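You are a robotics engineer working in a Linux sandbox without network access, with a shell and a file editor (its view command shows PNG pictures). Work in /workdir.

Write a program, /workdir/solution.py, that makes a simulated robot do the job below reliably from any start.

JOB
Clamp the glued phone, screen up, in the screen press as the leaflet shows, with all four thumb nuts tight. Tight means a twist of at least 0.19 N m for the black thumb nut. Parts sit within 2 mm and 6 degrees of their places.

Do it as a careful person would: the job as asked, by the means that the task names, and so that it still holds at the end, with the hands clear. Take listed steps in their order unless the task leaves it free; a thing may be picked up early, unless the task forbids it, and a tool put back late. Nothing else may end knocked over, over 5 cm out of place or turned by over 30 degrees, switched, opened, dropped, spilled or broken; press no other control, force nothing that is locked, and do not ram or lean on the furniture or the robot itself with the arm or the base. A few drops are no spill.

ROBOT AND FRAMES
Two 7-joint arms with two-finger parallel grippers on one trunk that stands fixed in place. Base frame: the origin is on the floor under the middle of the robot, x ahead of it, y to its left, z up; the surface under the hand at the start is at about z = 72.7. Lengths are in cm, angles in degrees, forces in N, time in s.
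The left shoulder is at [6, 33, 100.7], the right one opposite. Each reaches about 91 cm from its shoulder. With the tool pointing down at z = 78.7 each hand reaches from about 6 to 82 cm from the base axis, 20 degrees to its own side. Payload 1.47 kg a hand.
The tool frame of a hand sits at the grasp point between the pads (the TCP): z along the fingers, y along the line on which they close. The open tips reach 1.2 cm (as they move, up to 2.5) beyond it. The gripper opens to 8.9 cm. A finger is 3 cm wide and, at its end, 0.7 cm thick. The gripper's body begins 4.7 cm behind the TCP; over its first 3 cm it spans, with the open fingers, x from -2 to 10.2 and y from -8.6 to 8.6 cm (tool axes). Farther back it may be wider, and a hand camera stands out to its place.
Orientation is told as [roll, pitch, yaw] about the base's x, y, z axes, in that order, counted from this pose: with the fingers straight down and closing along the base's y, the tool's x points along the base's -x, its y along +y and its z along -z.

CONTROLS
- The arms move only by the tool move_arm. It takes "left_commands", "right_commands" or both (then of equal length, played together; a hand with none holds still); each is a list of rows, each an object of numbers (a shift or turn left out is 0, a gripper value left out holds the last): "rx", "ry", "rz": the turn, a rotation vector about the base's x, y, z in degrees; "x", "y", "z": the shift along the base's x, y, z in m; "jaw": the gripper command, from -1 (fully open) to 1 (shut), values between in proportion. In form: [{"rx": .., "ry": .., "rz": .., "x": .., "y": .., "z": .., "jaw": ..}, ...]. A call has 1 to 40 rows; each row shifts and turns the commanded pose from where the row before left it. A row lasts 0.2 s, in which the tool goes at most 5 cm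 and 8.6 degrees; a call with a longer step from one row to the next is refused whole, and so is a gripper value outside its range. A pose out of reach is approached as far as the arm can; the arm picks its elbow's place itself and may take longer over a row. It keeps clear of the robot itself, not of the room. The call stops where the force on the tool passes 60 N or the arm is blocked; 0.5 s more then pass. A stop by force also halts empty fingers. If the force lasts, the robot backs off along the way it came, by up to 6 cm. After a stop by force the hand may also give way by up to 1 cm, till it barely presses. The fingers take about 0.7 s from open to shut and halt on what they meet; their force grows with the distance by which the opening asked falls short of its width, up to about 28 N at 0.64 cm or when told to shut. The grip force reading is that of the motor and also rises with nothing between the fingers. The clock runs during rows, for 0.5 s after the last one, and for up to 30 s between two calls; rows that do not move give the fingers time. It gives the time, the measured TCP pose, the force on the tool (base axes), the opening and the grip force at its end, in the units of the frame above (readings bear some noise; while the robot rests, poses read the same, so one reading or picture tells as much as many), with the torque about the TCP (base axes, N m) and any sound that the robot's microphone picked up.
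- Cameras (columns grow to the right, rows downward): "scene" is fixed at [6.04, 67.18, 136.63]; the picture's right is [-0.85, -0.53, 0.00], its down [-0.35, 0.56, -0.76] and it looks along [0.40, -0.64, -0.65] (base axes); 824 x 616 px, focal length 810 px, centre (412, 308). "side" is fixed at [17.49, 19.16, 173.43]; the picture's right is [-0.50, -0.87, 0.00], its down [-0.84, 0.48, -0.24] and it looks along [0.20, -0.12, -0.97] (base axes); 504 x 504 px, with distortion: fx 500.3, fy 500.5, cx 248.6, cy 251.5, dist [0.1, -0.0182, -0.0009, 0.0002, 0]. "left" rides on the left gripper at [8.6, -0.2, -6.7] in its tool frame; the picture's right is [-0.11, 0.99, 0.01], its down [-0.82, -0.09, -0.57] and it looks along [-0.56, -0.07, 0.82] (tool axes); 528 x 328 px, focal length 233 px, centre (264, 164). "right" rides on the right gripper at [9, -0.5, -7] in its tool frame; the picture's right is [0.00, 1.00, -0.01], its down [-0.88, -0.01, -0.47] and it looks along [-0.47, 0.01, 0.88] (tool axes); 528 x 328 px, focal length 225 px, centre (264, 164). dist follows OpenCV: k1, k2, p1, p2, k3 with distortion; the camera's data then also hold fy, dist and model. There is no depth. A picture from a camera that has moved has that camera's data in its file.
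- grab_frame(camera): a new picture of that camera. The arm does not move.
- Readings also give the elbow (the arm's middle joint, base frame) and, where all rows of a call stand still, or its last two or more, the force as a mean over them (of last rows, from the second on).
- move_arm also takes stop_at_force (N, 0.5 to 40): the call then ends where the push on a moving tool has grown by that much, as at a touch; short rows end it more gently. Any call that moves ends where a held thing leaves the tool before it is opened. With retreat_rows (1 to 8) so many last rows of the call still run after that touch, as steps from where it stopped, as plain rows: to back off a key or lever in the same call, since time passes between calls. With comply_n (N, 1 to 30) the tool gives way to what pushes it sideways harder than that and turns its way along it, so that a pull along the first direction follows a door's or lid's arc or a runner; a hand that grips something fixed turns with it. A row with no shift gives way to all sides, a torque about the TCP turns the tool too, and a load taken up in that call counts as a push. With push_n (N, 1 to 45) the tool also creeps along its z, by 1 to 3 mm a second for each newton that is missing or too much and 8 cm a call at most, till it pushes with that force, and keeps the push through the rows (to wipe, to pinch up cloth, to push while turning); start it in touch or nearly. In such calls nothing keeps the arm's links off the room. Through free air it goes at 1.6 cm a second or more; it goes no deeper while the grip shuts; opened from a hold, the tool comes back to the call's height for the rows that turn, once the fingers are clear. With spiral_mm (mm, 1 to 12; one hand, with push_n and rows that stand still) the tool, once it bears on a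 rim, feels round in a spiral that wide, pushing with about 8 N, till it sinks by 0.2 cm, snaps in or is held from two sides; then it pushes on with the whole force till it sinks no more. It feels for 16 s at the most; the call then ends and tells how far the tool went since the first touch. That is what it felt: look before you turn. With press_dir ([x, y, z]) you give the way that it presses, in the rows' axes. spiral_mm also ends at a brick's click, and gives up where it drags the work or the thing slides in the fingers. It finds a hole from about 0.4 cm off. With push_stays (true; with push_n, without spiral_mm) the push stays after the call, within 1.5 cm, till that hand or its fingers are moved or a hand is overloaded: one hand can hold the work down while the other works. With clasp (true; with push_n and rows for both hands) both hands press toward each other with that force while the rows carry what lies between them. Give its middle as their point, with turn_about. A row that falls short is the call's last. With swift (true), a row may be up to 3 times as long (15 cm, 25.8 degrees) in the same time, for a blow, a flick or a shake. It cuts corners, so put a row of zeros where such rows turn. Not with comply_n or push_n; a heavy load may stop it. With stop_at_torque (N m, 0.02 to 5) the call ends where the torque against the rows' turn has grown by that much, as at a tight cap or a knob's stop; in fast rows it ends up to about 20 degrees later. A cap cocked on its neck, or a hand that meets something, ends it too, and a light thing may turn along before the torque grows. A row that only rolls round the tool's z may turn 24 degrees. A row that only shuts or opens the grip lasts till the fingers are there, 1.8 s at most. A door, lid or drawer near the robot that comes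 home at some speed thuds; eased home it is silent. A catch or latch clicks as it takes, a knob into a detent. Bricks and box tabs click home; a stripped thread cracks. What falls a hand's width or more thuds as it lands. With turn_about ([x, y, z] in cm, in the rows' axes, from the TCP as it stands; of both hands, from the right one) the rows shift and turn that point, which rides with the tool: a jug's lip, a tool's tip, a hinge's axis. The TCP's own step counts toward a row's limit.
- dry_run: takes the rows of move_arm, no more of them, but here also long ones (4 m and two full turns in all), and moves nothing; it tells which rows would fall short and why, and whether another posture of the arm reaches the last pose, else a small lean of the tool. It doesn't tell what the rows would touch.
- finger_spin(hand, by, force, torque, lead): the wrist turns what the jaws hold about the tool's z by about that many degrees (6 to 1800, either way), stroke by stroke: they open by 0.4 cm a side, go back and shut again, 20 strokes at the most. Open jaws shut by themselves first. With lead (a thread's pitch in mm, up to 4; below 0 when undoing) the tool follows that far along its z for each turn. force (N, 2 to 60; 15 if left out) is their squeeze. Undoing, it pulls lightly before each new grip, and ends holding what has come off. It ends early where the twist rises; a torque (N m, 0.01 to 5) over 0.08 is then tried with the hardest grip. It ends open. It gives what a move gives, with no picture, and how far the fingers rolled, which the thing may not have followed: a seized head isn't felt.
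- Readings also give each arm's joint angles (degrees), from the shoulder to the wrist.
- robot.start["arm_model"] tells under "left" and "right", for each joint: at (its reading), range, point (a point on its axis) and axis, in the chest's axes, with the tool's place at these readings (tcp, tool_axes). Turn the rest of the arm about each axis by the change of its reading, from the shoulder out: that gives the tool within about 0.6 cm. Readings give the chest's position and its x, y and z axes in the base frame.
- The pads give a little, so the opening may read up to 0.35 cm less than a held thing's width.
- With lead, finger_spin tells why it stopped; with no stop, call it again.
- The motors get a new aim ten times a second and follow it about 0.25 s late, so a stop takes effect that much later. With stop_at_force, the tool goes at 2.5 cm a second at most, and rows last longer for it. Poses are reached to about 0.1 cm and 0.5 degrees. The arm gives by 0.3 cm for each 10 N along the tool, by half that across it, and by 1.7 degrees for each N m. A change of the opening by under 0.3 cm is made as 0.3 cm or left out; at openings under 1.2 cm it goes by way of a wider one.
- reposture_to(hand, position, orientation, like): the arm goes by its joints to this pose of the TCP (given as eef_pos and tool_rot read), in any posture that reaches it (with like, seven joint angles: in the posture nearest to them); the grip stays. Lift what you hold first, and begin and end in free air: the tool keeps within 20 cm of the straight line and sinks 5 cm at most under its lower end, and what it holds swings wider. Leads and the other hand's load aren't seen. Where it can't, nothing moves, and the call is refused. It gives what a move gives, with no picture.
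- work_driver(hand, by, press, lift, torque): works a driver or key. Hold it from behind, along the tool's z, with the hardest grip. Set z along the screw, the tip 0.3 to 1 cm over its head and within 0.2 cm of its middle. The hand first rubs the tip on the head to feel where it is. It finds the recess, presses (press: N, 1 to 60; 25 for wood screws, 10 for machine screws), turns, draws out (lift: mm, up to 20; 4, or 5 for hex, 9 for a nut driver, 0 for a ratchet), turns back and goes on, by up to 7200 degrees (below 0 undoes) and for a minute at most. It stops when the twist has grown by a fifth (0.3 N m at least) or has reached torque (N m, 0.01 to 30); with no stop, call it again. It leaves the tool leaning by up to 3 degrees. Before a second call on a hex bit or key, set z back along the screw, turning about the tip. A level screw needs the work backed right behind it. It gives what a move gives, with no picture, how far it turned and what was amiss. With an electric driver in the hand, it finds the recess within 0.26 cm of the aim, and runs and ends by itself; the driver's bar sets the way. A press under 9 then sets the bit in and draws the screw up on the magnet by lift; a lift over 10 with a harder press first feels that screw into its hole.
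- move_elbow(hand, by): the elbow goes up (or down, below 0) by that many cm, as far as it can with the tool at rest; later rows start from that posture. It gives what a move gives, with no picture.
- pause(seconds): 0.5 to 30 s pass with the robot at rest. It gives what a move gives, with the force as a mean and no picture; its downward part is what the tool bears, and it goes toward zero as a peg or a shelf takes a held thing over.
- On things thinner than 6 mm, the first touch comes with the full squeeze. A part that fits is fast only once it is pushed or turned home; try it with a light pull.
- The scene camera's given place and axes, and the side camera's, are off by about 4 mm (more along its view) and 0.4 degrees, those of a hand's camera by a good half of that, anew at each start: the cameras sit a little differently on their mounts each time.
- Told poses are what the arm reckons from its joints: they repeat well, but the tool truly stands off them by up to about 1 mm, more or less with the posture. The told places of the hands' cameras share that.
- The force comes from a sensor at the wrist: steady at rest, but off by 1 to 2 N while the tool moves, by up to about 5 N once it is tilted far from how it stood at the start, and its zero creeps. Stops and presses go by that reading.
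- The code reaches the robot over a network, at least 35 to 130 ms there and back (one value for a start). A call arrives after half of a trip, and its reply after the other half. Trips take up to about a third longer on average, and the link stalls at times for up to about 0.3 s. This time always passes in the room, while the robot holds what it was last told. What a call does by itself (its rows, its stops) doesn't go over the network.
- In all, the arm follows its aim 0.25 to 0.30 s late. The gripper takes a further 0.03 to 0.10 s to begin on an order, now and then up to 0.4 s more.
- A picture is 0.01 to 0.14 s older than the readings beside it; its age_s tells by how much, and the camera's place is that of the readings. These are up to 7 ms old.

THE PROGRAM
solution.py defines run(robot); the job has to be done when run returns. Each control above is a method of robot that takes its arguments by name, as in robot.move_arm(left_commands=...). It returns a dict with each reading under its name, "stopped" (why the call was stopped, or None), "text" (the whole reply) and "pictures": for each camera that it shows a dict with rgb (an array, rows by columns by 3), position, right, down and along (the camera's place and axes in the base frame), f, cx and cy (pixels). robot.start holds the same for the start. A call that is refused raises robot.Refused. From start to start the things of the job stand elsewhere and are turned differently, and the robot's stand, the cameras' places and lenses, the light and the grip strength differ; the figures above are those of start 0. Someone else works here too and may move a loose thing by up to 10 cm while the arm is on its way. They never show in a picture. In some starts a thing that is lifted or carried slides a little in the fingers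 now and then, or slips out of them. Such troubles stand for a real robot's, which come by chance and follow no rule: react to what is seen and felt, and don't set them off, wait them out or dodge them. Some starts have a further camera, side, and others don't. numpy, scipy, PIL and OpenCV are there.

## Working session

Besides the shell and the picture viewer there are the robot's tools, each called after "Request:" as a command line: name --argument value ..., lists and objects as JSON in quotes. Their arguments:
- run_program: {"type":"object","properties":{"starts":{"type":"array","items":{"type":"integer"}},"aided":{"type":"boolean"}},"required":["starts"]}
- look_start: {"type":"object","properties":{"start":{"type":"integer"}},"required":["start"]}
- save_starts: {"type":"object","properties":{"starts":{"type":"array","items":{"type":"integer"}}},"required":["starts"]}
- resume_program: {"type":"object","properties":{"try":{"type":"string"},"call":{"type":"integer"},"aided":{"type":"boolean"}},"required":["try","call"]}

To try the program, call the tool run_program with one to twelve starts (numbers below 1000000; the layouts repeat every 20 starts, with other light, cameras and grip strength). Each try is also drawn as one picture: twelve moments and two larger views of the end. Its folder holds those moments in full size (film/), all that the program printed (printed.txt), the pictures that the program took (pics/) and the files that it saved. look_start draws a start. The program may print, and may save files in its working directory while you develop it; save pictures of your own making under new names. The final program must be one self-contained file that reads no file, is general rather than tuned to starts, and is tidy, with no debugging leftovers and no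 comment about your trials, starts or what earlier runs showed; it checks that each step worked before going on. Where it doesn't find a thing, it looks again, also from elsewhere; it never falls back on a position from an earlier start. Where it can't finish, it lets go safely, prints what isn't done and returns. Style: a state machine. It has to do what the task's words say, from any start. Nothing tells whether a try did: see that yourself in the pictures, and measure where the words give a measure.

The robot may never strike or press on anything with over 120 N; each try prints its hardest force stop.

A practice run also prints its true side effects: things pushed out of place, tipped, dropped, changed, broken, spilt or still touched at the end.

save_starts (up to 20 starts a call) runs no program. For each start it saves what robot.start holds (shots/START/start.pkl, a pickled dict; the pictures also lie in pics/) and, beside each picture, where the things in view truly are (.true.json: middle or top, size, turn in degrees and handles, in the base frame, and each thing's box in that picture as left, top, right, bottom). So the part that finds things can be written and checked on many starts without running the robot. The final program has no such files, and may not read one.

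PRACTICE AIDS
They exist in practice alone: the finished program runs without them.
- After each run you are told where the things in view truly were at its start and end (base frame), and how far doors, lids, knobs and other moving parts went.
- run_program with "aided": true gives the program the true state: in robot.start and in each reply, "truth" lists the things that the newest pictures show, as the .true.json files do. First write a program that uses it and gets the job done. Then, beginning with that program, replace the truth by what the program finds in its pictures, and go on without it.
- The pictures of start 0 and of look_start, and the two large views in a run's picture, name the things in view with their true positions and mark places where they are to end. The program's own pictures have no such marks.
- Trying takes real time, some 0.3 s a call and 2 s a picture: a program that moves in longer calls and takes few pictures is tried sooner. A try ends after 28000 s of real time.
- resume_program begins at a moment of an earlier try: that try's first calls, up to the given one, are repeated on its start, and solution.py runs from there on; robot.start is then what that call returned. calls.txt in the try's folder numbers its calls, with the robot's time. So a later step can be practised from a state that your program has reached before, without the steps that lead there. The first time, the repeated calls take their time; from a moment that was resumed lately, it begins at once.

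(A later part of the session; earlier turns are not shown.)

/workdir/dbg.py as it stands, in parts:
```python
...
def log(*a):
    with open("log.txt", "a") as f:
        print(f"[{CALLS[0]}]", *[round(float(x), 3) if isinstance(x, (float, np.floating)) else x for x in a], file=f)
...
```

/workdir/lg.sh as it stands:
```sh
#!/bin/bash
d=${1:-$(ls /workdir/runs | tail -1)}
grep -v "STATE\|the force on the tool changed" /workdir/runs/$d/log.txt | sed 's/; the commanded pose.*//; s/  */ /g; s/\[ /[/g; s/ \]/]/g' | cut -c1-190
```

Request:
run_program --starts '[200,202,206,211,212,215,217,218,163,167,219,214]'

```text
start 200: the program ran to its end; ended at 2147 s after 1126 calls; force stops 0; side effects: none; picture: runs/047_start200/film.png
truly, at the start (base frame, cm): brass dowel middle [40.8, 18.8, 74.8], turned 30.0 degrees; brass dowel middle [33.8, -16.8, 74.8], turned -158.0 degrees; blue mould middle [52.1, 14.2, 74.7], turned -86.0 degrees; glued phone middle [51.9, 22.0, 74.7], turned 90.0 degrees; foam pad middle [51.0, 30.6, 74.6], turned -90.0 degrees; clear pressure plate middle [54.8, -14.7, 75.7], turned 90.0 degrees; red stop sleeve middle [31.2, 4.5, 73.7], turned 5.0 degrees; white washer middle [41.9, -9.9, 74.5], turned 89.0 degrees; red stop sleeve middle [35.5, 20.7, 74.4], turned -158.0 degrees; white washer middle [41.9, -15.8, 74.5], turned 88.0 degrees; red stop sleeve middle [34.5, 37.0, 73.7], turned -9.0 degrees; white washer middle [41.8, -21.8, 74.5], turned -89.0 degrees; red stop sleeve middle [33.8, 28.3, 74.4], turned -11.0 degrees; white washer middle [41.8, -27.9, 74.5], turned -99.0 degrees; black thumb nut middle [33.8, -11.4, 74.2], turned -125.0 degrees; black thumb nut middle [46.8, -27.5, 74.2], turned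 166.0 degrees
truly, at the end (base frame, cm): brass dowel middle [42.5, 0.4, 75.3], turned -11.0 degrees; brass dowel middle [56.4, 1.5, 75.3], turned -130.0 degrees; blue mould middle [49.4, 1.0, 75.2], turned -86.0 degrees; glued phone middle [49.4, 1.0, 75.7], turned -86.0 degrees; foam pad middle [49.5, 1.0, 76.4], turned -86.0 degrees; clear pressure plate middle [49.4, 1.0, 78.2], turned 95.0 degrees; red stop sleeve middle [44.2, -4.1, 75.8], turned -17.0 degrees; white washer middle [43.5, 5.2, 77.7], turned 75.0 degrees; red stop sleeve middle [55.4, -3.2, 75.8], turned 102.0 degrees; white washer middle [44.2, -4.1, 77.7], turned 163.0 degrees; red stop sleeve middle [54.7, 6.1, 75.8], turned -108.0 degrees; white washer middle [55.4, -3.2, 77.7], turned -123.0 degrees; red stop sleeve middle [43.5, 5.2, 75.8], turned -72.0 degrees; white washer middle [54.7, 6.0, 77.7], turned -124.0 degrees; black thumb nut middle [44.1, -4.1, 78.6], turned 146.0 degrees; black thumb nut middle [55.3, -3.2, 78.6], turned 116.0 degrees
inspect: stopped in row 15 (left hand): the held thing left the tool; the commanded pose is now the measured 
choose: no pad is to be seen
choose: no pad is to be seen
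press_home: the pad is not home
pick: the sleeve is not where it was seen
The phone is clamped.

start 202: the program ran to its end; ended at 1902 s after 1058 calls; force stops 0; side effects: none; picture: runs/047_start202/film.png
truly, at the start (base frame, cm): brass dowel middle [42.9, 41.3, 74.2], turned 165.0 degrees; brass dowel middle [31.1, 13.6, 75.0], turned 164.0 degrees; blue mould middle [48.1, 18.9, 74.8], turned 96.0 degrees; glued phone middle [48.7, 27.3, 74.8], turned 94.0 degrees; foam pad middle [48.8, 35.5, 74.7], turned -91.0 degrees; clear pressure plate middle [49.4, -11.3, 75.9], turned -13.0 degrees; red stop sleeve middle [28.9, 9.5, 73.8], turned 91.0 degrees; white washer middle [39.6, -4.6, 74.6], turned 90.0 degrees; red stop sleeve middle [36.3, 42.1, 73.8], turned 4.0 degrees; white washer middle [39.5, -10.6, 74.6], turned -77.0 degrees; red stop sleeve middle [60.7, 24.5, 73.8], turned -124.0 degrees; white washer middle [39.5, -16.6, 74.6], turned -91.0 degrees; red stop sleeve middle [29.8, 26.8, 73.8], turned -50.0 degrees; white washer middle [39.4, -22.5, 74.6], turned 98.0 degrees; black thumb nut middle [37.4, 16.8, 74.4], turned 61.0 degrees; black thumb nut middle [31.0, -26.2, 74.4], turned -178.0 degrees
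truly, at the end (base frame, cm): brass dowel middle [40.6, 5.8, 75.5], turned 117.0 degrees; brass dowel middle [54.4, 5.5, 75.4], turned 134.0 degrees; blue mould middle [47.5, 5.7, 75.4], turned 89.0 degrees; glued phone middle [47.6, 5.7, 75.9], turned -91.0 degrees; foam pad middle [47.5, 5.7, 76.5], turned -91.0 degrees; clear pressure plate middle [47.4, 5.6, 78.3], turned -91.0 degrees; red stop sleeve middle [53.0, 0.9, 75.9], turned 45.0 degrees; white washer middle [41.8, 1.1, 77.8], turned 105.0 degrees; red stop sleeve middle [41.9, 10.3, 75.9], turned -113.0 degrees; white washer middle [53.0, 0.9, 77.8], turned -114.0 degrees; red stop sleeve middle [41.8, 1.1, 75.9], turned 110.0 degrees; white washer middle [42.0, 10.3, 77.8], turned -98.0 degrees; red stop sleeve middle [53.1, 10.1, 75.9], turned -114.0 degrees; white washer middle [53.0, 10.1, 77.8], turned 81.0 degrees; black thumb nut middle [42.0, 10.3, 78.7], turned -11.0 degrees; black thumb nut middle [53.1, 10.1, 78.7], turned 169.0 degrees
pick: the mould did not come up
pick: the mould did not come up
insert: the mould did not go down
The phone is clamped.

start 206: the program ran to its end; ended at 1700 s after 921 calls; force stops 0; side effects: none; picture: runs/047_start206/film.png
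truly, at the start (base frame, cm): brass dowel middle [42.3, 10.3, 75.2], turned 64.0 degrees; brass dowel middle [56.9, -35.7, 75.2], turned -67.0 degrees; blue mould middle [60.1, 3.3, 75.1], turned 89.0 degrees; glued phone middle [60.1, 12.5, 75.1], turned 88.0 degrees; foam pad middle [59.7, 20.3, 75.0], turned -92.0 degrees; clear pressure plate middle [60.5, -25.6, 76.2], turned 89.0 degrees; red stop sleeve middle [40.4, 20.2, 74.1], turned 15.0 degrees; white washer middle [49.4, -21.0, 74.9], turned 96.0 degrees; red stop sleeve middle [69.1, -13.3, 74.8], turned 52.0 degrees; white washer middle [49.2, -27.1, 74.9], turned -91.0 degrees; red stop sleeve middle [44.3, 0.7, 74.8], turned 166.0 degrees; white washer middle [49.1, -33.2, 74.9], turned -108.0 degrees; red stop sleeve middle [49.4, 24.3, 74.8], turned -115.0 degrees; white washer middle [48.9, -39.4, 74.9], turned 77.0 degrees; black thumb nut middle [40.8, -15.9, 74.6], turned 147.0 degrees; black thumb nut middle [41.3, -24.1, 74.6], turned 60.0 degrees
truly, at the end (base frame, cm): brass dowel middle [65.0, -10.7, 75.7], turned 43.0 degrees; brass dowel middle [50.8, -10.1, 75.7], turned -48.0 degrees; blue mould middle [58.0, -10.4, 75.7], turned 87.0 degrees; glued phone middle [58.0, -10.4, 76.2], turned -93.0 degrees; foam pad middle [57.9, -10.4, 76.9], turned -92.0 degrees; clear pressure plate middle [57.9, -10.4, 78.7], turned 88.0 degrees; red stop sleeve middle [63.8, -5.9, 76.2], turned -63.0 degrees; white washer middle [52.0, -14.9, 78.2], turned 66.0 degrees; red stop sleeve middle [63.5, -15.5, 76.2], turned 142.0 degrees; white washer middle [63.5, -15.4, 78.2], turned -94.0 degrees; red stop sleeve middle [52.0, -15.0, 76.2], turned -106.0 degrees; white washer middle [52.4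, -5.4, 78.2], turned -49.0 degrees; red stop sleeve middle [52.3, -5.4, 76.2], turned 167.0 degrees; white washer middle [63.9, -6.0, 78.2], turned -166.0 degrees; black thumb nut middle [52.3, -5.5, 79.1], turned -178.0 degrees; black thumb nut middle [51.9, -15.0, 79.1], turned 137.0 degrees
The phone is clamped.

start 211: the program ran to its end; ended at 1849 s after 1027 calls; force stops 0; side effects: none; picture: runs/047_start211/film.png
truly, at the start (base frame, cm): brass dowel middle [63.4, -0.5, 75.6], turned -69.0 degrees; brass dowel middle [32.8, -3.3, 74.8], turned -44.0 degrees; blue mould middle [52.5, 0.7, 75.4], turned 101.0 degrees; glued phone middle [54.0, 8.9, 75.4], turned -85.0 degrees; foam pad middle [54.9, 16.8, 75.3], turned -97.0 degrees; clear pressure plate middle [52.9, -29.3, 76.4], turned 72.0 degrees; red stop sleeve middle [38.9, -12.1, 75.2], turned -120.0 degrees; white washer middle [42.0, -20.7, 75.2], turned 90.0 degrees; red stop sleeve middle [42.4, -0.2, 75.2], turned -78.0 degrees; white washer middle [41.4, -26.4, 75.2], turned 66.0 degrees; red stop sleeve middle [32.0, -10.0, 74.5], turned 20.0 degrees; white washer middle [40.8, -32.1, 75.2], turned 65.0 degrees; red stop sleeve middle [46.6, 25.5, 74.5], turned 33.0 degrees; white washer middle [40.1, -37.8, 75.2], turned -95.0 degrees; black thumb nut middle [33.2, -37.7, 75.0], turned 128.0 degrees; black thumb nut middle [40.0, -46.9, 74.3], turned -157.0 degrees
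truly, at the end (base frame, cm): brass dowel middle [56.4, -11.8, 76.0], turned -52.0 degrees; brass dowel middle [43.2, -10.2, 76.0], turned -35.0 degrees; blue mould middle [49.8, -11.1, 76.0], turned 83.0 degrees; glued phone middle [49.8, -11.1, 76.4], turned -97.0 degrees; foam pad middle [49.8, -11.1, 77.1], turned -97.0 degrees; clear pressure plate middle [49.9, -11.0, 78.8], turned 83.0 degrees; red stop sleeve middle [55.7, -7.2, 76.5], turned -45.0 degrees; white washer middle [55.7, -7.3, 78.3], turned 135.0 degrees; red stop sleeve middle [54.7, -16.0, 76.5], turned -18.0 degrees; red stop sleeve middle [44.1, -14.8, 76.5], turned 64.0 degrees; white washer middle [54.7, -16.0, 78.3], turned 95.0 degrees; red stop sleeve middle [45.1, -6.0, 76.5], turned -57.0 degrees; white washer middle [45.1, -6.0, 78.3], turned -50.0 degrees; black thumb nut middle [45.1, -6.0, 79.2], turned 64.0 degrees; black thumb nut middle [55.7, -7.3, 79.2], turned 160.0 degrees; black thumb nut middle [54.6, -16.1, 79.2], turned 117.0 degrees
pick: the pad is not where it was seen
The phone is clamped.

start 212: the program ran to its end; ended at 2202 s after 1172 calls; force stops 0; side effects: none; picture: runs/047_start212/film.png
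truly, at the start (base frame, cm): brass dowel middle [72.7, -2.2, 74.0], turned 8.0 degrees; brass dowel middle [52.9, -43.3, 74.0], turned 132.0 degrees; blue mould middle [59.1, 7.3, 74.6], turned 109.0 degrees; glued phone middle [56.3, 14.8, 74.6], turned 99.0 degrees; foam pad middle [55.2, 22.6, 74.5], turned -79.0 degrees; clear pressure plate middle [70.9, -24.9, 75.5], turned -156.0 degrees; red stop sleeve middle [36.8, 14.6, 73.7], turned 151.0 degrees; white washer middle [54.5, -17.1, 74.4], turned 117.0 degrees; red stop sleeve middle [38.8, 4.8, 73.7], turned -44.0 degrees; white washer middle [55.6, -22.7, 74.4], turned -98.0 degrees; red stop sleeve middle [42.4, 27.1, 73.7], turned -106.0 degrees; white washer middle [56.7, -28.3, 74.4], turned 110.0 degrees; red stop sleeve middle [48.4, 4.0, 74.4], turned -153.0 degrees; white washer middle [57.8, -34.0, 74.4], turned 115.0 degrees; black thumb nut middle [54.3, -38.1, 74.2], turned -163.0 degrees; black thumb nut middle [45.9, -7.5, 74.2], turned 56.0 degrees
truly, at the end (base frame, cm): brass dowel middle [66.5, -4.5, 75.2], turned -35.0 degrees; brass dowel middle [53.4, -7.0, 75.2], turned -140.0 degrees; blue mould middle [60.0, -5.7, 75.2], turned 101.0 degrees; glued phone middle [60.0, -5.7, 75.6], turned -79.0 degrees; foam pad middle [60.0, -5.7, 76.3], turned -79.0 degrees; clear pressure plate middle [59.9, -5.8, 78.0], turned -79.0 degrees; red stop sleeve middle [66.1, -9.1, 75.7], turned -161.0 degrees; white washer middle [66.1, -9.1, 77.5], turned 167.0 degrees; red stop sleeve middle [64.4, -0.4, 75.7], turned -13.0 degrees; white washer middle [55.5, -11.1, 77.5], turned -158.0 degrees; red stop sleeve middle [55.6, -11.1, 75.7], turned 168.0 degrees; red stop sleeve middle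 [53.9, -2.3, 75.7], turned -103.0 degrees; black thumb nut middle [64.4, -0.4, 78.4], turned 65.0 degrees; black thumb nut middle [66.1, -9.1, 78.4], turned -174.0 degrees; black thumb nut middle [53.8, -2.4, 78.4], turned 108.0 degrees; black thumb nut middle [55.5, -11.1, 78.4], turned -42.0 degrees
check: the pad is not seen in its place
insert: the pad is not seen in the fingers
pick: the pad is not where it was seen
pick: the pad is not where it was seen
The phone is clamped.

start 215: the program ran to its end; ended at 2005 s after 1090 calls; force stops 0; side effects: none; picture: runs/047_start215/film.png
truly, at the start (base frame, cm): brass dowel middle [65.7, -5.3, 74.9], turned -115.0 degrees; brass dowel middle [39.2, -21.0, 74.9], turned -76.0 degrees; blue mould middle [58.2, 3.8, 74.8], turned -88.0 degrees; glued phone middle [59.2, 13.8, 74.8], turned -81.0 degrees; foam pad middle [59.3, 22.5, 74.7], turned -97.0 degrees; clear pressure plate middle [55.6, -33.3, 75.5], turned -131.0 degrees; red stop sleeve middle [68.1, 16.3, 74.5], turned -164.0 degrees; white washer middle [45.3, -17.0, 74.6], turned 88.0 degrees; red stop sleeve middle [40.6, -3.2, 74.5], turned 164.0 degrees; white washer middle [44.5, -22.9, 74.6], turned -92.0 degrees; red stop sleeve middle [44.7, 21.3, 74.5], turned 20.0 degrees; white washer middle [43.8, -29.0, 74.6], turned 83.0 degrees; red stop sleeve middle [49.8, 13.6, 74.5], turned -165.0 degrees; white washer middle [42.9, -35.0, 74.6], turned -104.0 degrees; black thumb nut middle [36.0, -26.7, 74.3], turned -99.0 degrees; black thumb nut middle [60.4, -20.0, 74.3], turned -104.0 degrees
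truly, at the end (base frame, cm): brass dowel middle [61.5, -8.2, 75.4], turned -142.0 degrees; brass dowel middle [47.5, -6.5, 75.4], turned -52.0 degrees; blue mould middle [54.4, -7.3, 75.3], turned -97.0 degrees; glued phone middle [54.4, -7.2, 75.8], turned -97.0 degrees; foam pad middle [54.6, -7.4, 76.5], turned -97.0 degrees; clear pressure plate middle [54.6, -7.3, 78.3], turned -97.0 degrees; red stop sleeve middle [60.8, -3.5, 75.9], turned 96.0 degrees; white washer middle [48.3, -11.3, 77.8], turned 105.0 degrees; red stop sleeve middle [48.3, -11.4, 75.9], turned -152.0 degrees; white washer middle [49.6, -2.1, 77.8], turned -15.0 degrees; red stop sleeve middle [59.6, -12.7, 75.9], turned 142.0 degrees; white washer middle [60.8, -3.4, 77.8], turned 155.0 degrees; red stop sleeve middle [49.6, -2.0, 75.9], turned 118.0 degrees; white washer middle [59.5, -12.8, 77.8], turned -31.0 degrees; black thumb nut middle [48.3, -11.3, 78.7], turned 76.0 degrees; black thumb nut middle [60.7, -3.5, 78.7], turned 47.0 degrees
insert: stopped in row 6 (right hand): the held thing left the tool; the commanded pose is now the measured 
choose: no mould is within reach
pick: the sleeve is not where it was seen
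The phone is clamped.

start 217: the program ran to its end; ended at 1681 s after 900 calls; force stops 0; side effects: none; picture: runs/047_start217/film.png
truly, at the start (base frame, cm): brass dowel middle [37.8, -19.6, 75.5], turned 146.0 degrees; brass dowel middle [50.4, 18.5, 75.5], turned 29.0 degrees; blue mould middle [59.4, 10.2, 75.4], turned 87.0 degrees; glued phone middle [59.2, 18.1, 75.4], turned -97.0 degrees; foam pad middle [59.9, 28.4, 75.3], turned -96.0 degrees; clear pressure plate middle [58.7, -17.7, 76.5], turned 83.0 degrees; red stop sleeve middle [41.7, 1.4, 75.1], turned 6.0 degrees; white washer middle [46.5, -12.2, 75.2], turned -78.0 degrees; red stop sleeve middle [39.3, 4.6, 75.1], turned -108.0 degrees; white washer middle [45.8, -18.4, 75.2], turned -118.0 degrees; red stop sleeve middle [48.9, 12.5, 75.1], turned -146.0 degrees; white washer middle [45.1, -24.6, 75.2], turned -92.0 degrees; red stop sleeve middle [48.8, 24.0, 75.1], turned -109.0 degrees; white washer middle [44.5, -30.7, 75.2], turned 92.0 degrees; black thumb nut middle [39.5, 20.5, 74.3], turned -33.0 degrees; black thumb nut middle [41.9, -34.3, 74.9], turned 141.0 degrees
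truly, at the end (base frame, cm): brass dowel middle [62.9, -3.1, 76.0], turned 146.0 degrees; brass dowel middle [48.6, -1.5, 76.0], turned 31.0 degrees; blue mould middle [55.7, -2.3, 76.0], turned 84.0 degrees; glued phone middle [55.8, -2.3, 76.5], turned -96.0 degrees; foam pad middle [55.8, -2.4, 77.2], turned -96.0 degrees; clear pressure plate middle [55.7, -2.4, 79.0], turned 84.0 degrees; red stop sleeve middle [49.4, -6.5, 76.5], turned -39.0 degrees; white washer middle [50.4, 3.0, 78.5], turned -61.0 degrees; red stop sleeve middle [50.4, 3.0, 76.5], turned -162.0 degrees; white washer middle [62.0, 1.8, 78.5], turned -87.0 degrees; red stop sleeve middle [62.1, 1.8, 76.5], turned 140.0 degrees; white washer middle [49.4, -6.5, 78.5], turned -18.0 degrees; red stop sleeve middle [60.9, -7.7, 76.5], turned 159.0 degrees; white washer middle [61.0, -7.8, 78.5], turned 33.0 degrees; black thumb nut middle [49.4, -6.5, 79.4], turned 69.0 degrees; black thumb nut middle [62.0, 1.8, 79.4], turned -136.0 degrees
The phone is clamped.

start 218: the program ran to its end; ended at 2062 s after 1082 calls; force stops 0; side effects: none; picture: runs/047_start218/film.png
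truly, at the start (base frame, cm): brass dowel middle [54.6, -22.8, 75.9], turned -17.0 degrees; brass dowel middle [36.1, 1.1, 75.9], turned -136.0 degrees; blue mould middle [48.9, 5.6, 75.7], turned 66.0 degrees; glued phone middle [51.5, 13.2, 75.7], turned -108.0 degrees; foam pad middle [52.5, 23.2, 75.6], turned -97.0 degrees; clear pressure plate middle [48.7, -37.8, 76.3], turned 148.0 degrees; red stop sleeve middle [55.5, -17.3, 75.5], turned -37.0 degrees; white washer middle [38.4, -17.3, 75.5], turned 96.0 degrees; red stop sleeve middle [30.8, 8.4, 74.7], turned 19.0 degrees; white washer middle [37.7, -23.4, 75.5], turned -113.0 degrees; red stop sleeve middle [59.9, 0.9, 75.5], turned 150.0 degrees; white washer middle [37.0, -29.5, 75.5], turned 106.0 degrees; red stop sleeve middle [41.7, 29.6, 74.7], turned -67.0 degrees; white washer middle [36.2, -35.7, 75.5], turned 78.0 degrees; black thumb nut middle [30.6, -26.7, 75.3], turned -87.0 degrees; black thumb nut middle [36.7, -40.4, 75.3], turned 3.0 degrees
truly, at the end (base frame, cm): brass dowel middle [54.9, -8.3, 76.4], turned 32.0 degrees; brass dowel middle [40.6, -6.8, 76.4], turned -145.0 degrees; blue mould middle [47.7, -7.4, 76.3], turned 84.0 degrees; glued phone middle [47.8, -7.4, 76.8], turned -96.0 degrees; foam pad middle [47.8, -7.5, 77.5], turned -96.0 degrees; clear pressure plate middle [47.7, -7.4, 79.4], turned 84.0 degrees; red stop sleeve middle [53.1, -12.9, 76.9], turned -35.0 degrees; white washer middle [42.5, -2.1, 78.9], turned 126.0 degrees; red stop sleeve middle [41.5, -11.7, 76.9], turned -27.0 degrees; white washer middle [54.0, -3.3, 78.9], turned -115.0 degrees; red stop sleeve middle [54.0, -3.3, 76.9], turned 91.0 degrees; white washer middle [41.5,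 -11.6, 78.9], turned 92.0 degrees; red stop sleeve middle [42.5, -2.2, 76.9], turned -155.0 degrees; white washer middle [53.0, -12.8, 78.9], turned 81.0 degrees; black thumb nut middle [54.0, -3.4, 79.8], turned 157.0 degrees; black thumb nut middle [53.0, -12.9, 79.8], turned 179.0 degrees
pick: the mould did not come up
pick: the mould did not come up
pick: the mould did not come up
choose: no nut is to be seen
choose: no nut is within reach
The phone is clamped.

start 163: the program ran to its end; ended at 2278 s after 1255 calls; force stops 0; side effects: none; picture: runs/047_start163/film.png
truly, at the start (base frame, cm): brass dowel middle [41.9, 0.3, 75.9], turned 132.0 degrees; brass dowel middle [42.9, 16.2, 75.9], turned 28.0 degrees; blue mould middle [57.4, 8.2, 75.8], turned 96.0 degrees; glued phone middle [58.0, 16.1, 75.8], turned 96.0 degrees; foam pad middle [54.0, 24.4, 75.7], turned -76.0 degrees; clear pressure plate middle [67.0, -21.0, 76.9], turned -93.0 degrees; red stop sleeve middle [49.9, -29.9, 75.6], turned -1.0 degrees; white washer middle [55.4, -18.1, 75.6], turned -83.0 degrees; red stop sleeve middle [66.4, 17.4, 75.6], turned 158.0 degrees; white washer middle [56.9, -24.0, 75.6], turned -57.0 degrees; red stop sleeve middle [39.0, 18.1, 75.6], turned -67.0 degrees; white washer middle [58.3, -29.9, 75.6], turned 110.0 degrees; red stop sleeve middle [38.3, 22.5, 75.6], turned 99.0 degrees; white washer middle [60.0, -35.9, 75.6], turned -80.0 degrees; black thumb nut middle [50.4, -16.9, 75.3], turned 122.0 degrees; black thumb nut middle [44.0, -5.1, 75.3], turned -93.0 degrees
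truly, at the end (base frame, cm): brass dowel middle [53.6, -7.3, 76.4], turned 148.0 degrees; brass dowel middle [67.6, -4.2, 76.6], turned 102.0 degrees; blue mould middle [60.6, -5.8, 76.4], turned 102.0 degrees; glued phone middle [60.6, -5.9, 76.9], turned -77.0 degrees; foam pad middle [60.7, -5.8, 77.6], turned -77.0 degrees; clear pressure plate middle [60.6, -5.7, 79.4], turned -77.0 degrees; red stop sleeve middle [53.9, -2.3, 76.9], turned 102.0 degrees; white washer middle [67.3, -9.1, 78.9], turned -130.0 degrees; red stop sleeve middle [56.1, -11.7, 76.9], turned 126.0 degrees; white washer middle [65.1, 0.1, 78.9], turned -100.0 degrees; red stop sleeve middle [65.2, 0.1, 76.9], turned -111.0 degrees; white washer middle [54.0, -2.3, 78.9], turned 142.0 degrees; red stop sleeve middle [67.3, -9.1, 76.9], turned 110.0 degrees; white washer middle [56.0, -11.6, 78.9], turned -12.0 degrees; black thumb nut middle [67.2, -9.2, 79.8], turned -9.0 degrees; black thumb nut middle [56.0, -11.7, 79.8], turned -151.0 degrees
check: the mould is not seen in its place
choose: no mould is within reach
insert: stopped in row 6 (left hand): the held thing left the tool; the commanded pose is now the measured o
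The phone is clamped.

start 167: the program ran to its end; ended at 1826 s after 996 calls; force stops 0; side effects: none; picture: runs/047_start167/film.png
truly, at the start (base frame, cm): brass dowel middle [30.2, 26.4, 75.8], turned 120.0 degrees; brass dowel middle [30.7, -6.7, 75.8], turned -25.0 degrees; blue mould middle [44.7, 15.0, 75.7], turned 97.0 degrees; glued phone middle [42.0, 25.1, 75.7], turned -88.0 degrees; foam pad middle [42.5, 33.9, 75.6], turned -88.0 degrees; clear pressure plate middle [45.1, -27.4, 76.0], turned 159.0 degrees; red stop sleeve middle [31.3, 39.4, 74.7], turned -95.0 degrees; white washer middle [35.4, -7.2, 75.5], turned -77.0 degrees; red stop sleeve middle [53.3, 22.3, 75.5], turned -63.0 degrees; white washer middle [35.7, -13.2, 75.5], turned -105.0 degrees; red stop sleeve middle [23.9, 21.1, 74.7], turned -134.0 degrees; white washer middle [35.9, -19.2, 75.5], turned -100.0 degrees; red stop sleeve middle [28.7, 28.6, 75.5], turned -137.0 degrees; white washer middle [36.2, -25.2, 75.5], turned 106.0 degrees; black thumb nut middle [49.0, -6.0, 75.2], turned 15.0 degrees; black thumb nut middle [41.4, -6.6, 75.2], turned 82.0 degrees
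truly, at the end (base frame, cm): brass dowel middle [49.7, 4.0, 76.3], turned 116.0 degrees; brass dowel middle [35.7, 3.3, 76.3], turned 48.0 degrees; blue mould middle [42.6, 3.6, 76.3], turned 93.0 degrees; glued phone middle [42.6, 3.5, 76.8], turned -87.0 degrees; foam pad middle [42.7, 3.6, 77.4], turned -88.0 degrees; clear pressure plate middle [42.6, 3.7, 79.2], turned 93.0 degrees; red stop sleeve middle [36.9, 8.0, 76.8], turned 160.0 degrees; white washer middle [37.3, -1.2, 78.7], turned -77.0 degrees; red stop sleeve middle [37.2, -1.3, 76.8], turned -145.0 degrees; white washer middle [48.5, -0.8, 78.7], turned -112.0 degrees; red stop sleeve middle [48.6, -0.7, 76.8], turned 165.0 degrees; white washer middle [36.8, 8.1, 78.7], turned -99.0 degrees; red stop sleeve middle [48.1, 8.5, 76.8], turned 149.0 degrees; white washer middle [48.1, 8.6, 78.7], turned 92.0 degrees; black thumb nut middle [37.3, -1.3, 79.6], turned -43.0 degrees; black thumb nut middle [48.6, -0.7, 79.6], turned 0.0 degrees
pick: the sleeve is not where it was seen
The phone is clamped.

start 219: the program ran to its end; ended at 2118 s after 1135 calls; force stops 0; side effects: none; picture: runs/047_start219/film.png
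truly, at the start (base frame, cm): brass dowel middle [57.9, -16.2, 74.1], turned -137.0 degrees; brass dowel middle [52.7, -29.3, 73.3], turned -30.0 degrees; blue mould middle [69.3, 2.6, 73.9], turned -69.0 degrees; glued phone middle [66.3, 9.7, 73.9], turned 105.0 degrees; foam pad middle [65.7, 18.6, 73.8], turned -82.0 degrees; clear pressure plate middle [73.6, -36.6, 74.6], turned -165.0 degrees; red stop sleeve middle [53.4, -7.7, 73.7], turned 91.0 degrees; white washer middle [62.7, -22.0, 73.7], turned -88.0 degrees; red stop sleeve middle [47.7, 8.4, 73.0], turned -154.0 degrees; white washer middle [63.5, -27.9, 73.7], turned 103.0 degrees; red stop sleeve middle [51.5, 1.2, 73.7], turned 14.0 degrees; white washer middle [64.4, -33.7, 73.7], turned 85.0 degrees; red stop sleeve middle [53.5, 19.0, 73.7], turned 156.0 degrees; white washer middle [65.3, -39.6, 73.7], turned -98.0 degrees; black thumb nut middle [50.3, -13.0, 72.8], turned 179.0 degrees; black thumb nut middle [56.1, -11.6, 73.5], turned -70.0 degrees
truly, at the end (base frame, cm): brass dowel middle [75.9, -10.0, 74.6], turned -127.0 degrees; brass dowel middle [62.3, -11.9, 74.6], turned -37.0 degrees; blue mould middle [69.0, -10.9, 74.5], turned -81.0 degrees; glued phone middle [69.1, -10.9, 75.0], turned -81.0 degrees; foam pad middle [69.1, -10.9, 75.7], turned -82.0 degrees; clear pressure plate middle [69.1, -10.9, 77.4], turned -82.0 degrees; red stop sleeve middle [64.3, -16.2, 75.0], turned 166.0 degrees; white washer middle [74.0, -5.7, 76.9], turned -11.0 degrees; red stop sleeve middle [75.2, -14.7, 75.0], turned -76.0 degrees; white washer middle [64.2, -16.1, 76.9], turned 166.0 degrees; red stop sleeve middle [63.1, -7.1, 75.0], turned 75.0 degrees; white washer middle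 [75.2, -14.6, 76.9], turned 123.0 degrees; red stop sleeve middle [74.0, -5.7, 75.0], turned 179.0 degrees; white washer middle [63.1, -7.1, 76.9], turned -39.0 degrees; black thumb nut middle [63.0, -7.2, 77.8], turned 60.0 degrees; black thumb nut middle [75.2, -14.7, 77.8], turned 81.0 degrees
pick: the sleeve is not where it was seen
The phone is clamped.

start 214: the program ran to its end; ended at 1251 s after 668 calls; force stops 0; side effects: none; picture: runs/047_start214/film.png
truly, at the start (base frame, cm): brass dowel middle [53.9, 25.7, 75.5], turned -17.0 degrees; brass dowel middle [52.0, 12.7, 75.5], turned -84.0 degrees; blue mould middle [68.0, 12.1, 75.4], turned 76.0 degrees; glued phone middle [72.0, 20.4, 75.4], turned -96.0 degrees; foam pad middle [71.9, 28.6, 75.3], turned -104.0 degrees; clear pressure plate middle [62.9, -19.7, 76.4], turned 55.0 degrees; red stop sleeve middle [47.3, 10.6, 74.4], turned -38.0 degrees; white washer middle [54.4, -7.6, 75.2], turned -108.0 degrees; red stop sleeve middle [60.8, 20.8, 75.2], turned 167.0 degrees; white washer middle [53.1, -13.3, 75.2], turned -89.0 degrees; red stop sleeve middle [56.9, 14.0, 75.2], turned 71.0 degrees; white washer middle [51.7, -18.9, 75.2], turned 57.0 degrees; red stop sleeve middle [57.7, 27.7, 75.2], turned -66.0 degrees; white washer middle [50.4, -24.6, 75.2], turned -108.0 degrees; black thumb nut middle [49.2, -10.5, 75.0], turned 46.0 degrees; black thumb nut middle [47.4, 4.7, 74.3], turned 138.0 degrees
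truly, at the end (base frame, cm): brass dowel middle [70.8, -1.2, 76.0], turned 31.0 degrees; brass dowel middle [57.7, 2.0, 76.0], turned -64.0 degrees; blue mould middle [64.3, 0.3, 76.0], turned 77.0 degrees; glued phone middle [64.2, 0.4, 76.4], turned -103.0 degrees; foam pad middle [64.3, 0.4, 77.1], turned -104.0 degrees; clear pressure plate middle [64.3, 0.4, 78.8], turned 76.0 degrees; red stop sleeve middle [57.9, -2.7, 76.5], turned -126.0 degrees; white washer middle [57.9, -2.7, 78.3], turned -76.0 degrees; red stop sleeve middle [60.1, 6.1, 76.5], turned 78.0 degrees; white washer middle [80.2, -0.6, 74.4], turned 175.0 degrees; red stop sleeve middle [68.5, -5.2, 76.5], turned 114.0 degrees; white washer middle [60.0, 6.1, 78.3], turned 58.0 degrees; red stop sleeve middle [70.6, 3.5, 76.5], turned 175.0 degrees; white washer middle [68.5, -5.2, 78.3], turned -137.0 degrees; black thumb nut middle [49.2, -10.5, 75.0], turned 46.0 degrees; black thumb nut middle [47.5, 4.7, 74.3], turned 138.0 degrees
insert: stopped in row 3 (right hand): the held thing left the tool; the commanded pose is now the measured 
choose: no washer is within reach
choose: no washer is within reach
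choose: no washer is within reach
choose: no washer is within reach
Not done: 1 x washer to fit, 4 x nut to fit.
```

```bash
cd /workdir && cat > t63.py <<'EOF'
import glob,collections,numpy as np,sys
np.set_printoptions(precision=2,suppress=True,linewidth=200)
D=collections.defaultdict(list);N=collections.Counter()
for f in sorted(glob.glob('runs/047_*/log.txt')):
    ab=False;ins=0
    for l in open(f):
        w=l.split()
        if len(w)<2 or not l.startswith('['): continue
        if w[1]=='STATE' and w[2]=='INSPECT': ins=w[0]
        if w[1]=='MOVE': kind=w[2]
        if w[1]=='no' and w[2]=='lookout': N[kind,float(w[4])<2]+=1
        if w[1]=='absent': ab=True
        if w[1]=='presence':
            D[w[2],ab,f[9:-8],ins,w[3]].append([float(x) for x in w[4:]]+[int(w[0][1:-1])]);ab=False
print(N)
for k in 'dowel mould phone pad sleeve plate washer'.split():
  for ab in (False,True):
    G=[(key,np.array(v)) for key,v in D.items() if key[0]==k and key[1]==ab]
    if not G: continue
    A=np.vstack([v for _,v in G]);B=A[A[:,2]>30]
    P=[0,3,10,50,90,97,100]
    print(k,'ABSENT' if ab else 'present',len(G),len(A),len(B),'\n  score',np.percentile(B[:,0],P),'len',np.percentile(B[:,2],[0,10,50]).round(),'colour',np.percentile(B[:,3],P))
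    best=np.array([[v[v[:,2]>30][:,j].max(initial=-1) for j in (0,3)] for _,v in G])
    print('  best score',np.percentile(best[:,0],P),'best colour',np.percentile(best[:,1],P))
EOF
python t63.py
```

```text
Counter({('pad', False): 4, ('phone', False): 3, ('mould', False): 1, ('plate', False): 1})
dowel present 28 82 54 
  score [0.85 0.86 0.9  0.98 1.   1.   1.  ] len [31. 33. 38.] colour [0. 0. 0. 0. 0. 0. 0.]
  best score [0.85 0.89 0.95 0.99 1.   1.   1.  ] best colour [0. 0. 0. 0. 0. 0. 0.]
mould present 12 33 33 
  score [0.79 0.8  0.82 0.89 0.93 0.95 0.97] len [196. 209. 401.] colour [0. 0. 0. 0. 0. 0. 0.]
  best score [0.86 0.87 0.88 0.92 0.95 0.97 0.97] best colour [0. 0. 0. 0. 0. 0. 0.]
mould ABSENT 14 41 27 
  score [0.1  0.12 0.13 0.16 0.24 0.26 0.27] len [378. 402. 430.] colour [0. 0. 0. 0. 0. 0. 0.]
  best score [0.14 0.14 0.16 0.21 0.25 0.26 0.27] best colour [0. 0. 0. 0. 0. 0. 0.]
phone present 15 41 29 
  score [0.88 0.88 0.94 0.99 1.   1.   1.  ] len [ 64. 240. 370.] colour [0. 0. 0. 0. 0. 0. 0.]
  best score [0.99 0.99 0.99 1.   1.   1.   1.  ] best colour [0. 0. 0. 0. 0. 0. 0.]
phone ABSENT 12 33 32 
  score [0.24 0.24 0.3  0.49 0.53 0.55 0.59] len [ 87. 105. 566.] colour [0. 0. 0. 0. 0. 0. 0.]
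  best score [0.47 0.48 0.49 0.52 0.55 0.58 0.59] best colour [0. 0. 0. 0. 0. 0. 0.]
pad present 12 35 35 
  score [0.7  0.73 0.78 0.87 0.92 0.92 0.95] len [301. 335. 347.] colour [0.   0.   0.   0.52 0.82 0.88 0.92]
  best score [0.82 0.83 0.85 0.9  0.92 0.94 0.95] best colour [0.52 0.53 0.56 0.76 0.87 0.9  0.92]
pad ABSENT 15 41 41 
  score [0.64 0.64 0.7  0.76 0.86 0.89 0.99] len [ 45. 115. 274.] colour [0.   0.   0.   0.   0.   0.14 0.24]
  best score [0.72 0.73 0.75 0.81 0.89 0.95 0.99] best colour [0.   0.   0.   0.   0.06 0.18 0.24]
sleeve present 48 140 140 
  score [0.38 0.73 0.8  0.92 0.98 0.99 0.99] len [58. 71. 84.] colour [0.   0.   0.   0.   0.74 0.85 1.  ]
  best score [0.87 0.89 0.92 0.96 0.99 0.99 0.99] best colour [0.   0.   0.47 0.67 0.83 0.92 1.  ]
plate present 48 144 144 
  score [0.72 0.77 0.82 0.89 0.95 0.97 0.99] len [271. 330. 512.] colour [0.   0.   0.   0.   0.   0.   0.94]
  best score [0.86 0.87 0.89 0.93 0.97 0.98 0.99] best colour [0.   0.   0.   0.   0.   0.31 0.94]
plate ABSENT 12 35 35 
  score [0.14 0.2  0.25 0.36 0.45 0.47 0.49] len [408. 471. 645.] colour [0. 0. 0. 0. 0. 0. 0.]
  best score [0.36 0.36 0.36 0.43 0.47 0.48 0.49] best colour [0. 0. 0. 0. 0. 0. 0.]
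washer present 44 132 131 
  score [0.69 0.76 0.79 0.87 0.95 0.97 1.  ] len [66. 74. 81.] colour [0.   0.   0.   0.   0.74 0.86 0.91]
  best score [0.81 0.82 0.86 0.93 0.97 0.99 1.  ] best colour [0.   0.   0.   0.06 0.86 0.89 0.91]
washer ABSENT 48 144 144 
  score [0.29 0.32 0.35 0.5  0.63 0.71 0.79] len [66. 71. 80.] colour [0.   0.   0.   0.   0.   0.18 0.3 ]
  best score [0.41 0.42 0.46 0.58 0.67 0.72 0.79] best colour [0.   0.   0.   0.   0.14 0.28 0.3 ]
```

```bash
cd /workdir && cat src/p6_plan.py
```

```text
# ---------------------------------------------------------------- planning

WIDTHS = dict(dowel=0.75, mould=5.6, phone=5.56, pad=5.4, sleeve=1.7, plate=1.42, washer=2.09,
              nut=2.8)
# Heights of the fingers' lowest corner above a part's underside, the better first.
TIP_HEIGHTS = dict(dowel=(1.1, 1.6), mould=(-0.04,), phone=(0.05, 0.3), pad=(-0.02, 0.15),
                   sleeve=(0.3, 1.0), plate=(1.1,), washer=(-0.35, -0.04), nut=(0.3, 0.85))
# For each way in which a part may fall: how far beyond its middle that corner goes to give it
# a quarter turn, and how far above the ground the part then has to be let go.
FALLS = dict(dowel=[(lying, 0.89, 0)], washer=[(lying, 1.2, 0), (overturned, 0.3, 0)],
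             sleeve=[(lying, 0.82, 0)], nut=[(lying, 1.95, 0), (overturned, 1.0, 0.33)])
PLAY = 1.2  # by so much the fingers open wider than a part
RELAY_COST = 8.0
OVERREACH = 16  # the wrist goes no farther beyond the tray's ends, where the room is unknown
NOTCH = 7.5  # the turn from one pose of a stroke to the next


@dataclass(eq=False)
class Grip:
    tool: np.ndarray  # the tool's pose in the part's frame
    width: float
    cost: float
    overhang: float  # how far the fingers reach below the upright part
    drop: float = 0.0  # and below the part that they have turned

    @property
    def upright(self):
        """Whether it is a grip from above on the standing part."""
        return self.tool[2, 2] < -0.8


@dataclass
class Move:
    """A part's way from where it lies to its seat, or to a place from where it gets there."""
    part: Part
    cost: float = 0.0
    arm: Arm = None
    grip: Grip = None
    pick: np.ndarray = None  # poses of the tool
    place: np.ndarray = None
    seat: int = None

    @property
    def goal(self):
        return self.place @ inverse(self.grip.tool)


def grips_for(kind, scale):
    """All the grips on a kind of part: from above as it stands, and as it may have fallen."""

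    def by_corner(frame, x, height, lean, cost, width=WIDTHS[kind]):
        tip = tip_reach(width * scale) + SKIN
        corners = np.array([[-1.5, 0, tip], [1.5, 0, tip]])
        tool = frame @ tool_pose([x, 0, height], 180, lean) @ shifted(-corners[int(lean < 0)])
        return Grip(tool, width * scale, cost, max(0, -carry(tool, corners)[:, 2].min()))

    top = part_shape(kind).cloud[:, 2].max() * scale
    leans = (0, 10, 20, 30) + (45,) * (kind != "pad")
    alongs = (0,) if kind in ROUND else (1.2,) if kind == "pad" else (0, -1.2, 1.2)
    yaws = (0, 180) if kind == "phone" else (0,)
    for yaw, lean, (rank, low), along in itertools.product(yaws, leans, enumerate(TIP_HEIGHTS[kind]), alongs):
        x = along - min(1.5, 0.4 * (top - low) / max(np.tan(np.radians(lean)), 0.01))
        yield by_corner(turned(Z * yaw), x, low, lean, lean / 15 + rank + abs(along))
    for fallen, beyond, drop in FALLS.get(kind, ()):
        # Taken with the hand leaning back, it makes a quarter turn as the hand leans far forward.
        floor = inverse(fallen(kind, scale))
        yield replace(by_corner(floor, beyond, 0, -28, 4.8), drop=drop)
        middle = (WIDTHS if fallen is lying else HEIGHTS)[kind] * scale / 2
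        yaws = (0,) if fallen is overturned else range(0, 180 if kind in REVERSIBLE else 360, 90)
        for yaw, high, (x, lean, cost) in itertools.product(yaws, (False, True), (
                (-1.5, 0, 2), (-0.6, 15, 3.5), (-0.2, 30, 5), (-0.5, 0, 5), (-2.5, 0, 5), (-0.2, 45, 7))):
            by_ends = yaw % 180 > 0
            yield by_corner(floor @ turned(Z * yaw), x, high * (middle - 0.12), lean,
                            cost + 3 * high + 2 * by_ends, (HEIGHTS if by_ends else WIDTHS)[kind])


def symmetries(kind, scale):
    spins = [turned(Z * a) for a in range(0, 360, 15 if kind in ROUND else 180)]
    if kind in REVERSIBLE:
        spins += [overturned(kind, scale) @ spin for spin in spins]
    return spins[:1] if kind == "phone" else spins


def gap_to(boxes, points):
    """The least distance from boxes to points that are given in the boxes' frame."""
    outside = np.maximum(np.abs(points[:, None] - boxes[:, :3]) - boxes[:, 3:], 0)
    return np.sqrt((outside ** 2).sum(2).min(initial=100.0))


def corners_of(boxes):
    return (boxes[:, None, :3] + boxes[:, None, 3:] * lattice(*[(-1, 1)] * 3)).reshape(-1, 3)


def cheapest(ways):
    """The way, given as (cost, ...), that costs least."""
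    cost, *way = min(ways, key=lambda way: way[0], default=[np.inf])
    if cost == np.inf:
        raise Setback("a place on the press is out of reach")
    return way


class Planner:
    """Chooses hand and grip so that the hand reaches, and stays clear of, everything."""

    def __init__(self, bench, arms, kind):
        self.bench, self.arms, self.kind = bench, arms, kind
        self.grips = list(grips_for(kind, bench.scale))
        self.width = WIDTHS[kind] * bench.scale

    def crowding(self, tool, obstacles, width, play=PLAY):
        """What it costs that things are near the hand in this pose; infinite if they touch it."""
        fingers = finger_boxes(width, play)
        fingers[:, 2] += SKIN
        tips, body = carry(tool, corners_of(fingers)), carry(tool, corners_of(HAND_BOXES))
        local = carry(inverse(tool), obstacles)
        near = (obstacles[:, 2] > tips[:, 2].min() + 0.08) & (np.abs(local[:, 0]) < 3)
        room = min(gap_to(fingers, local[near]),
                   gap_to(HAND_BOXES, local[obstacles[:, 2] > body[:, 2].min() - 1.5]) - 0.3)
        points = np.vstack([tips + 0.1 * Z, body - 0.4 * Z])
        wrist = carry(inverse(self.bench.kit) @ tool, -Z * HAND_LENGTH)
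        if (room < 0.05 or (points[:, 2] < self.bench.ground(points)).any()
                or abs(wrist[1]) > TRAY[3] + OVERREACH):
            return np.inf
        return 4 * max(0, 0.8 - room)

    def holds(self, pose, but, guided=False):
        """For each (arm, grip) that can hold a part in this pose: the cost and the tool's pose.

        A part that is guided may be let go a little above the pose.
        """
        obstacles = self.bench.obstacles(but)
        obstacles = obstacles[np.linalg.norm((obstacles - place_of(pose))[:, :2], axis=1) < 24]
        found = {}
        for grip, spin in itertools.product(self.grips, symmetries(self.kind, self.bench.scale)):
            tool = pose @ spin @ grip.tool
            tool[2, 3] += grip.overhang if guided else grip.drop * (tool[2, 0] > 0)
            if abs(tool[2, 1]) > (0.25 if self.kind in ROUND else 0.85) or tool[2, 2] > -0.4 or tool[2, 0] < -0.52:
                continue
            costs = {arm: self.strain(arm, tool) for arm in self.arms}
            if min(costs.values()) < np.inf:
                crowding = self.crowding(tool, obstacles, grip.width)
                for arm, cost in costs.items():
                    if cost + crowding < found.get((arm, grip), (np.inf,))[0]:
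                        found[arm, grip] = cost + crowding, tool
        return found

    @staticmethod
    def strain(arm, tool):
        spare, bend, twist = arm.posture(tool)
        across = -arm.side * tool[1, 3]
        if spare < 0.5 or not 12 < bend < 115 or abs(twist) > 166 or across > 26:
            return np.inf
        return ((twist / 130) ** 2 + max(0, abs(twist) - 145) / 8 + max(0, 4 - spare) / 3
                + max(0, 25 - bend) / 8 + max(0, across - 5) / 10)

    def touches(self, point, busy):
        """Ways to put shut fingertips on a point: (cost, arm, the tool's pose)."""
        obstacles, ways = self.bench.obstacles(), []
        beside = np.linalg.norm((obstacles - point)[:, :2], axis=1) > 1.0
        obstacles = obstacles[beside & (obstacles[:, 2] > point[2] + 0.2)]
        for arm, yaw, lean in itertools.product(self.arms, range(60, 301, 20), (0, 10, 20, 30)):
            tool = tool_pose(point, yaw, lean) @ shifted([min(lean / 14, 1.4), 0, -tip_reach(0) - SKIN])
            tool[2, 3] += (1.5 - min(lean / 14, 1.4)) * np.sin(np.radians(lean))
            cost = self.strain(arm, tool) + lean / 15 + (arm is not busy)
            ways.append((cost + self.crowding(tool, obstacles, 0, 0), arm, tool))
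        return [way for way in ways if way[0] < np.inf]

    def swivel(self, arm, tool, axis):
        """Turns about an upright axis that the hand has room for, over a quarter turn at most."""
        obstacles = self.bench.obstacles()

        def free(angle):
            pose = turned(Z * angle, axis) @ tool
            return self.strain(arm, pose) + self.crowding(pose, obstacles, self.width, 0) < 4.5

        less, more = sorted((list(itertools.takewhile(free, side * 2 * NOTCH * np.arange(1, 7)))
                             for side in (-arm.side, arm.side)), key=len)
        return (more + less)[:6]

    def pinches(self, dowel, busy):
        """The best arm, and two of its poses, to pinch a fitted dowel from two directions."""
        obstacles, ways = self.bench.obstacles(dowel), []
        tools = [(grip.cost, dowel.pose @ turned(Z * angle) @ grip.tool)
                 for grip in self.grips if grip.upright for angle in range(0, 360, 15)]
        for arm in self.arms:
            rated = [(cost + self.strain(arm, tool), tool) for cost, tool in tools]
            rated = [(cost + self.crowding(tool, obstacles, self.width), tool) for cost, tool in rated if cost < np.inf]
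            ways += [(a[0] + b[0] + 12 * abs(a[1][:, 1] @ b[1][:, 1]) + (arm is not busy), arm, a[1], b[1])
                     for a, b in itertools.combinations(rated, 2)]
        return cheapest(ways)

    def strokes(self, nut, busy):
        """Ways to turn a nut on its stud, the best first: (arm, clockwise poses of the tool)."""
        obstacles, ways = self.bench.obstacles(nut), []
        grips = [grip for grip in self.grips if grip.upright][::len(TIP_HEIGHTS["nut"])]
        for arm, grip in itertools.product(self.arms, grips):
            tools = [nut.pose @ turned(-Z * angle) @ grip.tool for angle in np.arange(0, 360, NOTCH)]
            first = np.argmax([arm.posture(tool)[2] for tool in tools])
            for free, run in itertools.groupby(tools[first:] + tools[:first], key=lambda tool: (
                    self.strain(arm, tool) < 4.5 and arm.posture(tool)[0] > 1.2
                    and self.crowding(tool, obstacles, self.width) < 0.5)):
                run = list(run)
                if free and len(run) > 5:
                    upright = run[0][2, 2] < -0.999
                    ways.append((len(run) * (1 + upright) * (1 + 0.2 * (arm is busy)), arm, run))
        return [way[1:] for way in sorted(ways, key=lambda way: -way[0])]

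    def goals(self, part):
        """For each (arm, grip): the cost, the tool's pose and the number of the best free seat."""
        found = {}
        for number in self.bench.free_seats(self.kind):
            for key, (cost, tool) in self.holds(self.bench.seat(self.kind, number), part, True).items():
                if cost < found.get(key, (np.inf,))[0]:
                    found[key] = cost, tool, number
        return found

    def spots(self, part):
        """Poses in which a part can be set down, to be taken anew."""
        bench, kind = self.bench, self.kind
        places = [(x, y) for x in (-5.5, -8.0, -14.5) for y in (-32, -25, -19, -13, 0, 13, 19, 25)]
        places += [riser[:2] for riser in RISERS]
        rests = [turned(Z * a) for a in range(0, 360 if kind in ("phone", "nut") else 180, 45)]
        if kind in ROUND and tilt_of(part.pose) > 45:
            places = [(0, 0), (-11, 0), (-6.5, 13), (-6.5, 22), (-3.5, -26)] + places[-4:]
            rests = [rest @ lying(kind, bench.scale) for rest in rests]
            if kind == "nut":
                rests += [np.eye(4), overturned(kind, bench.scale)]
            if kind == "dowel":  # by a rim, since the fingers that stand it up reach below it
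                for side in (-1, 1):
                    yield bench.on_press(0.7 - PRESS[2], 2.3 * side, 0)
                    yield bench.on_press(0, side * (PRESS[3] - 0.7), 0)
                    for x in (-10, -6, 2):
                        yield bench.at(x, TRAY[1] + side * (TRAY[3] - 0.7), TRAY_TOP)
        elif kind in ROUND:
            rests = rests[:1]
        obstacles, cloud = bench.obstacles(part), bench.shapes[kind].cloud
        box = np.r_[bench.shapes[kind].middle, np.ptp(cloud, axis=0) / 2 + 1.5 * Z][None]
        for (x, y), rest in itertools.product(places, rests):
            pose = bench.at(x, y, 0)
            pose[2, 3] = floor = bench.ground(place_of(pose)[None])[0]
            higher = obstacles[obstacles[:, 2] > floor + 0.05]
            if gap_to(box, carry(inverse(pose @ rest), higher)) > 0.7:
                yield pose @ rest

    def moves(self, part, relays=0):
        """The first moves of the ways that bring a part to a seat with so many stops."""
        goals = self.goals(part)
        stops = [self.holds(spot, part) for spot in self.spots(part)] if relays else []
        for _ in range(relays):
            onward, goals = goals, {}
            for holds in stops:
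                rest = min((cost + key[1].cost + onward[key][0] for key, (cost, _) in holds.items()
                            if key in onward), default=np.inf)
                for key, (cost, tool) in holds.items():
                    if cost + rest + RELAY_COST < goals.get(key, (np.inf,))[0]:
                        goals[key] = cost + rest + RELAY_COST, tool, None
        return [Move(part, cost + grip.cost + goals[arm, grip][0], arm, grip, tool, *goals[arm, grip][1:])
                for (arm, grip), (cost, tool) in self.holds(part.pose, part).items()
                if (arm, grip) in goals]
```

```bash
cd /workdir && ./lg.sh 047_start214 | grep -v "presence\|absent" | tail -42 | grep -v "stock nut\|again\|tuck" | cut -c1-150; ls runs/047_start214/v06*
```

```text
[542] check washer [-0.11 -0.06 0.] [0.08 0.07 0.] 0.745 934.2
[543] MOVE washer right 3.949 relays 0 [53.22 -13.41 75.18] yaw/lean [241. 10. 212. 10.] seat 0
[545] seen [0.01 0.06 0.] 0.0 [0.94 0.67] [0. 0. 0.] 0.841
[547] seen [0.02 0.01 0.] 0.0 [0.95 0.69] [0.01 0. 0.] 0.868
[549] down [0.03 0.03 -0.01] False
[550] grip -0.017 22.3 [-1.5 0.9 1.3]
[553] press [0.02 0.01 0.] [-0.23 0.3 -0.07] 0.843 1003 
[556] press [-0.03 -0.03 0.] [-0.05 0.19 0.02] 0.93 1108 
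[559] press [0.01 -0. 0.] [-0.17 0.2 0.01] 0.886 1040 
[561] held [0.02 -0.02 0.02] [-0.02 0.04 0.01] 0.93 [0.06 -0.02 -0.02] [-0. 0.45 0.04] 0.937
[561] press [0.01 0. 0.] [-0.24 0.32 -0.03] 0.828 1009 
[564] held [0.02 -0.05 0.04] [0.02 0.13 0.04] 0.916 [-0.04 -0.05 0.1] [0.02 0.21 0.11] 0.93
[564] press [0.01 0.04 0.] [-0.23 0.28 0.06] 0.865 812 
[570] stop: stopped in row 3 (right hand): the held thing left the tool
[570] short [70.7 3.57 83.33] [70.75 3.58 83.37] [0. 0. 0.] [24.9 58.8 9.3 52.9 -9. 58.4 1.5]
[570] SETBACK stopped in row 3 (right hand): the held thing left the tool
[594] stock washer
[594] stock washer [80.38 -0.72 74.23] t34 q0.85 [72.36 0.08 78.44] t78 q0.70
[594] SETBACK no washer is within reach 
[617] stock washer
[617] stock washer [80.34 -0.74 74.25] t36 q0.74
[617] SETBACK no washer is within reach 
[640] stock washer
[640] stock washer [80.34 -0.69 74.31] t41 q0.82
[640] SETBACK no washer is within reach 
[664] stock washer
[664] stock washer [80.39 -0.72 74.24] t35 q0.88
[664] SETBACK no washer is within reach 
runs/047_start214/v0600.pkl
runs/047_start214/v0602.pkl
runs/047_start214/v0605.pkl
runs/047_start214/v0607.pkl
runs/047_start214/v0611.pkl
runs/047_start214/v0613.pkl
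runs/047_start214/v0615.pkl
runs/047_start214/v0617.pkl
runs/047_start214/v0623.pkl
runs/047_start214/v0625.pkl
runs/047_start214/v0627.pkl
runs/047_start214/v0629.pkl
runs/047_start214/v0633.pkl
runs/047_start214/v0635.pkl
runs/047_start214/v0637.pkl
runs/047_start214/v0640.pkl
runs/047_start214/v0646.pkl
runs/047_start214/v0648.pkl
runs/047_start214/v0650.pkl
runs/047_start214/v0653.pkl
runs/047_start214/v0657.pkl
runs/047_start214/v0659.pkl
runs/047_start214/v0661.pkl
runs/047_start214/v0664.pkl
```

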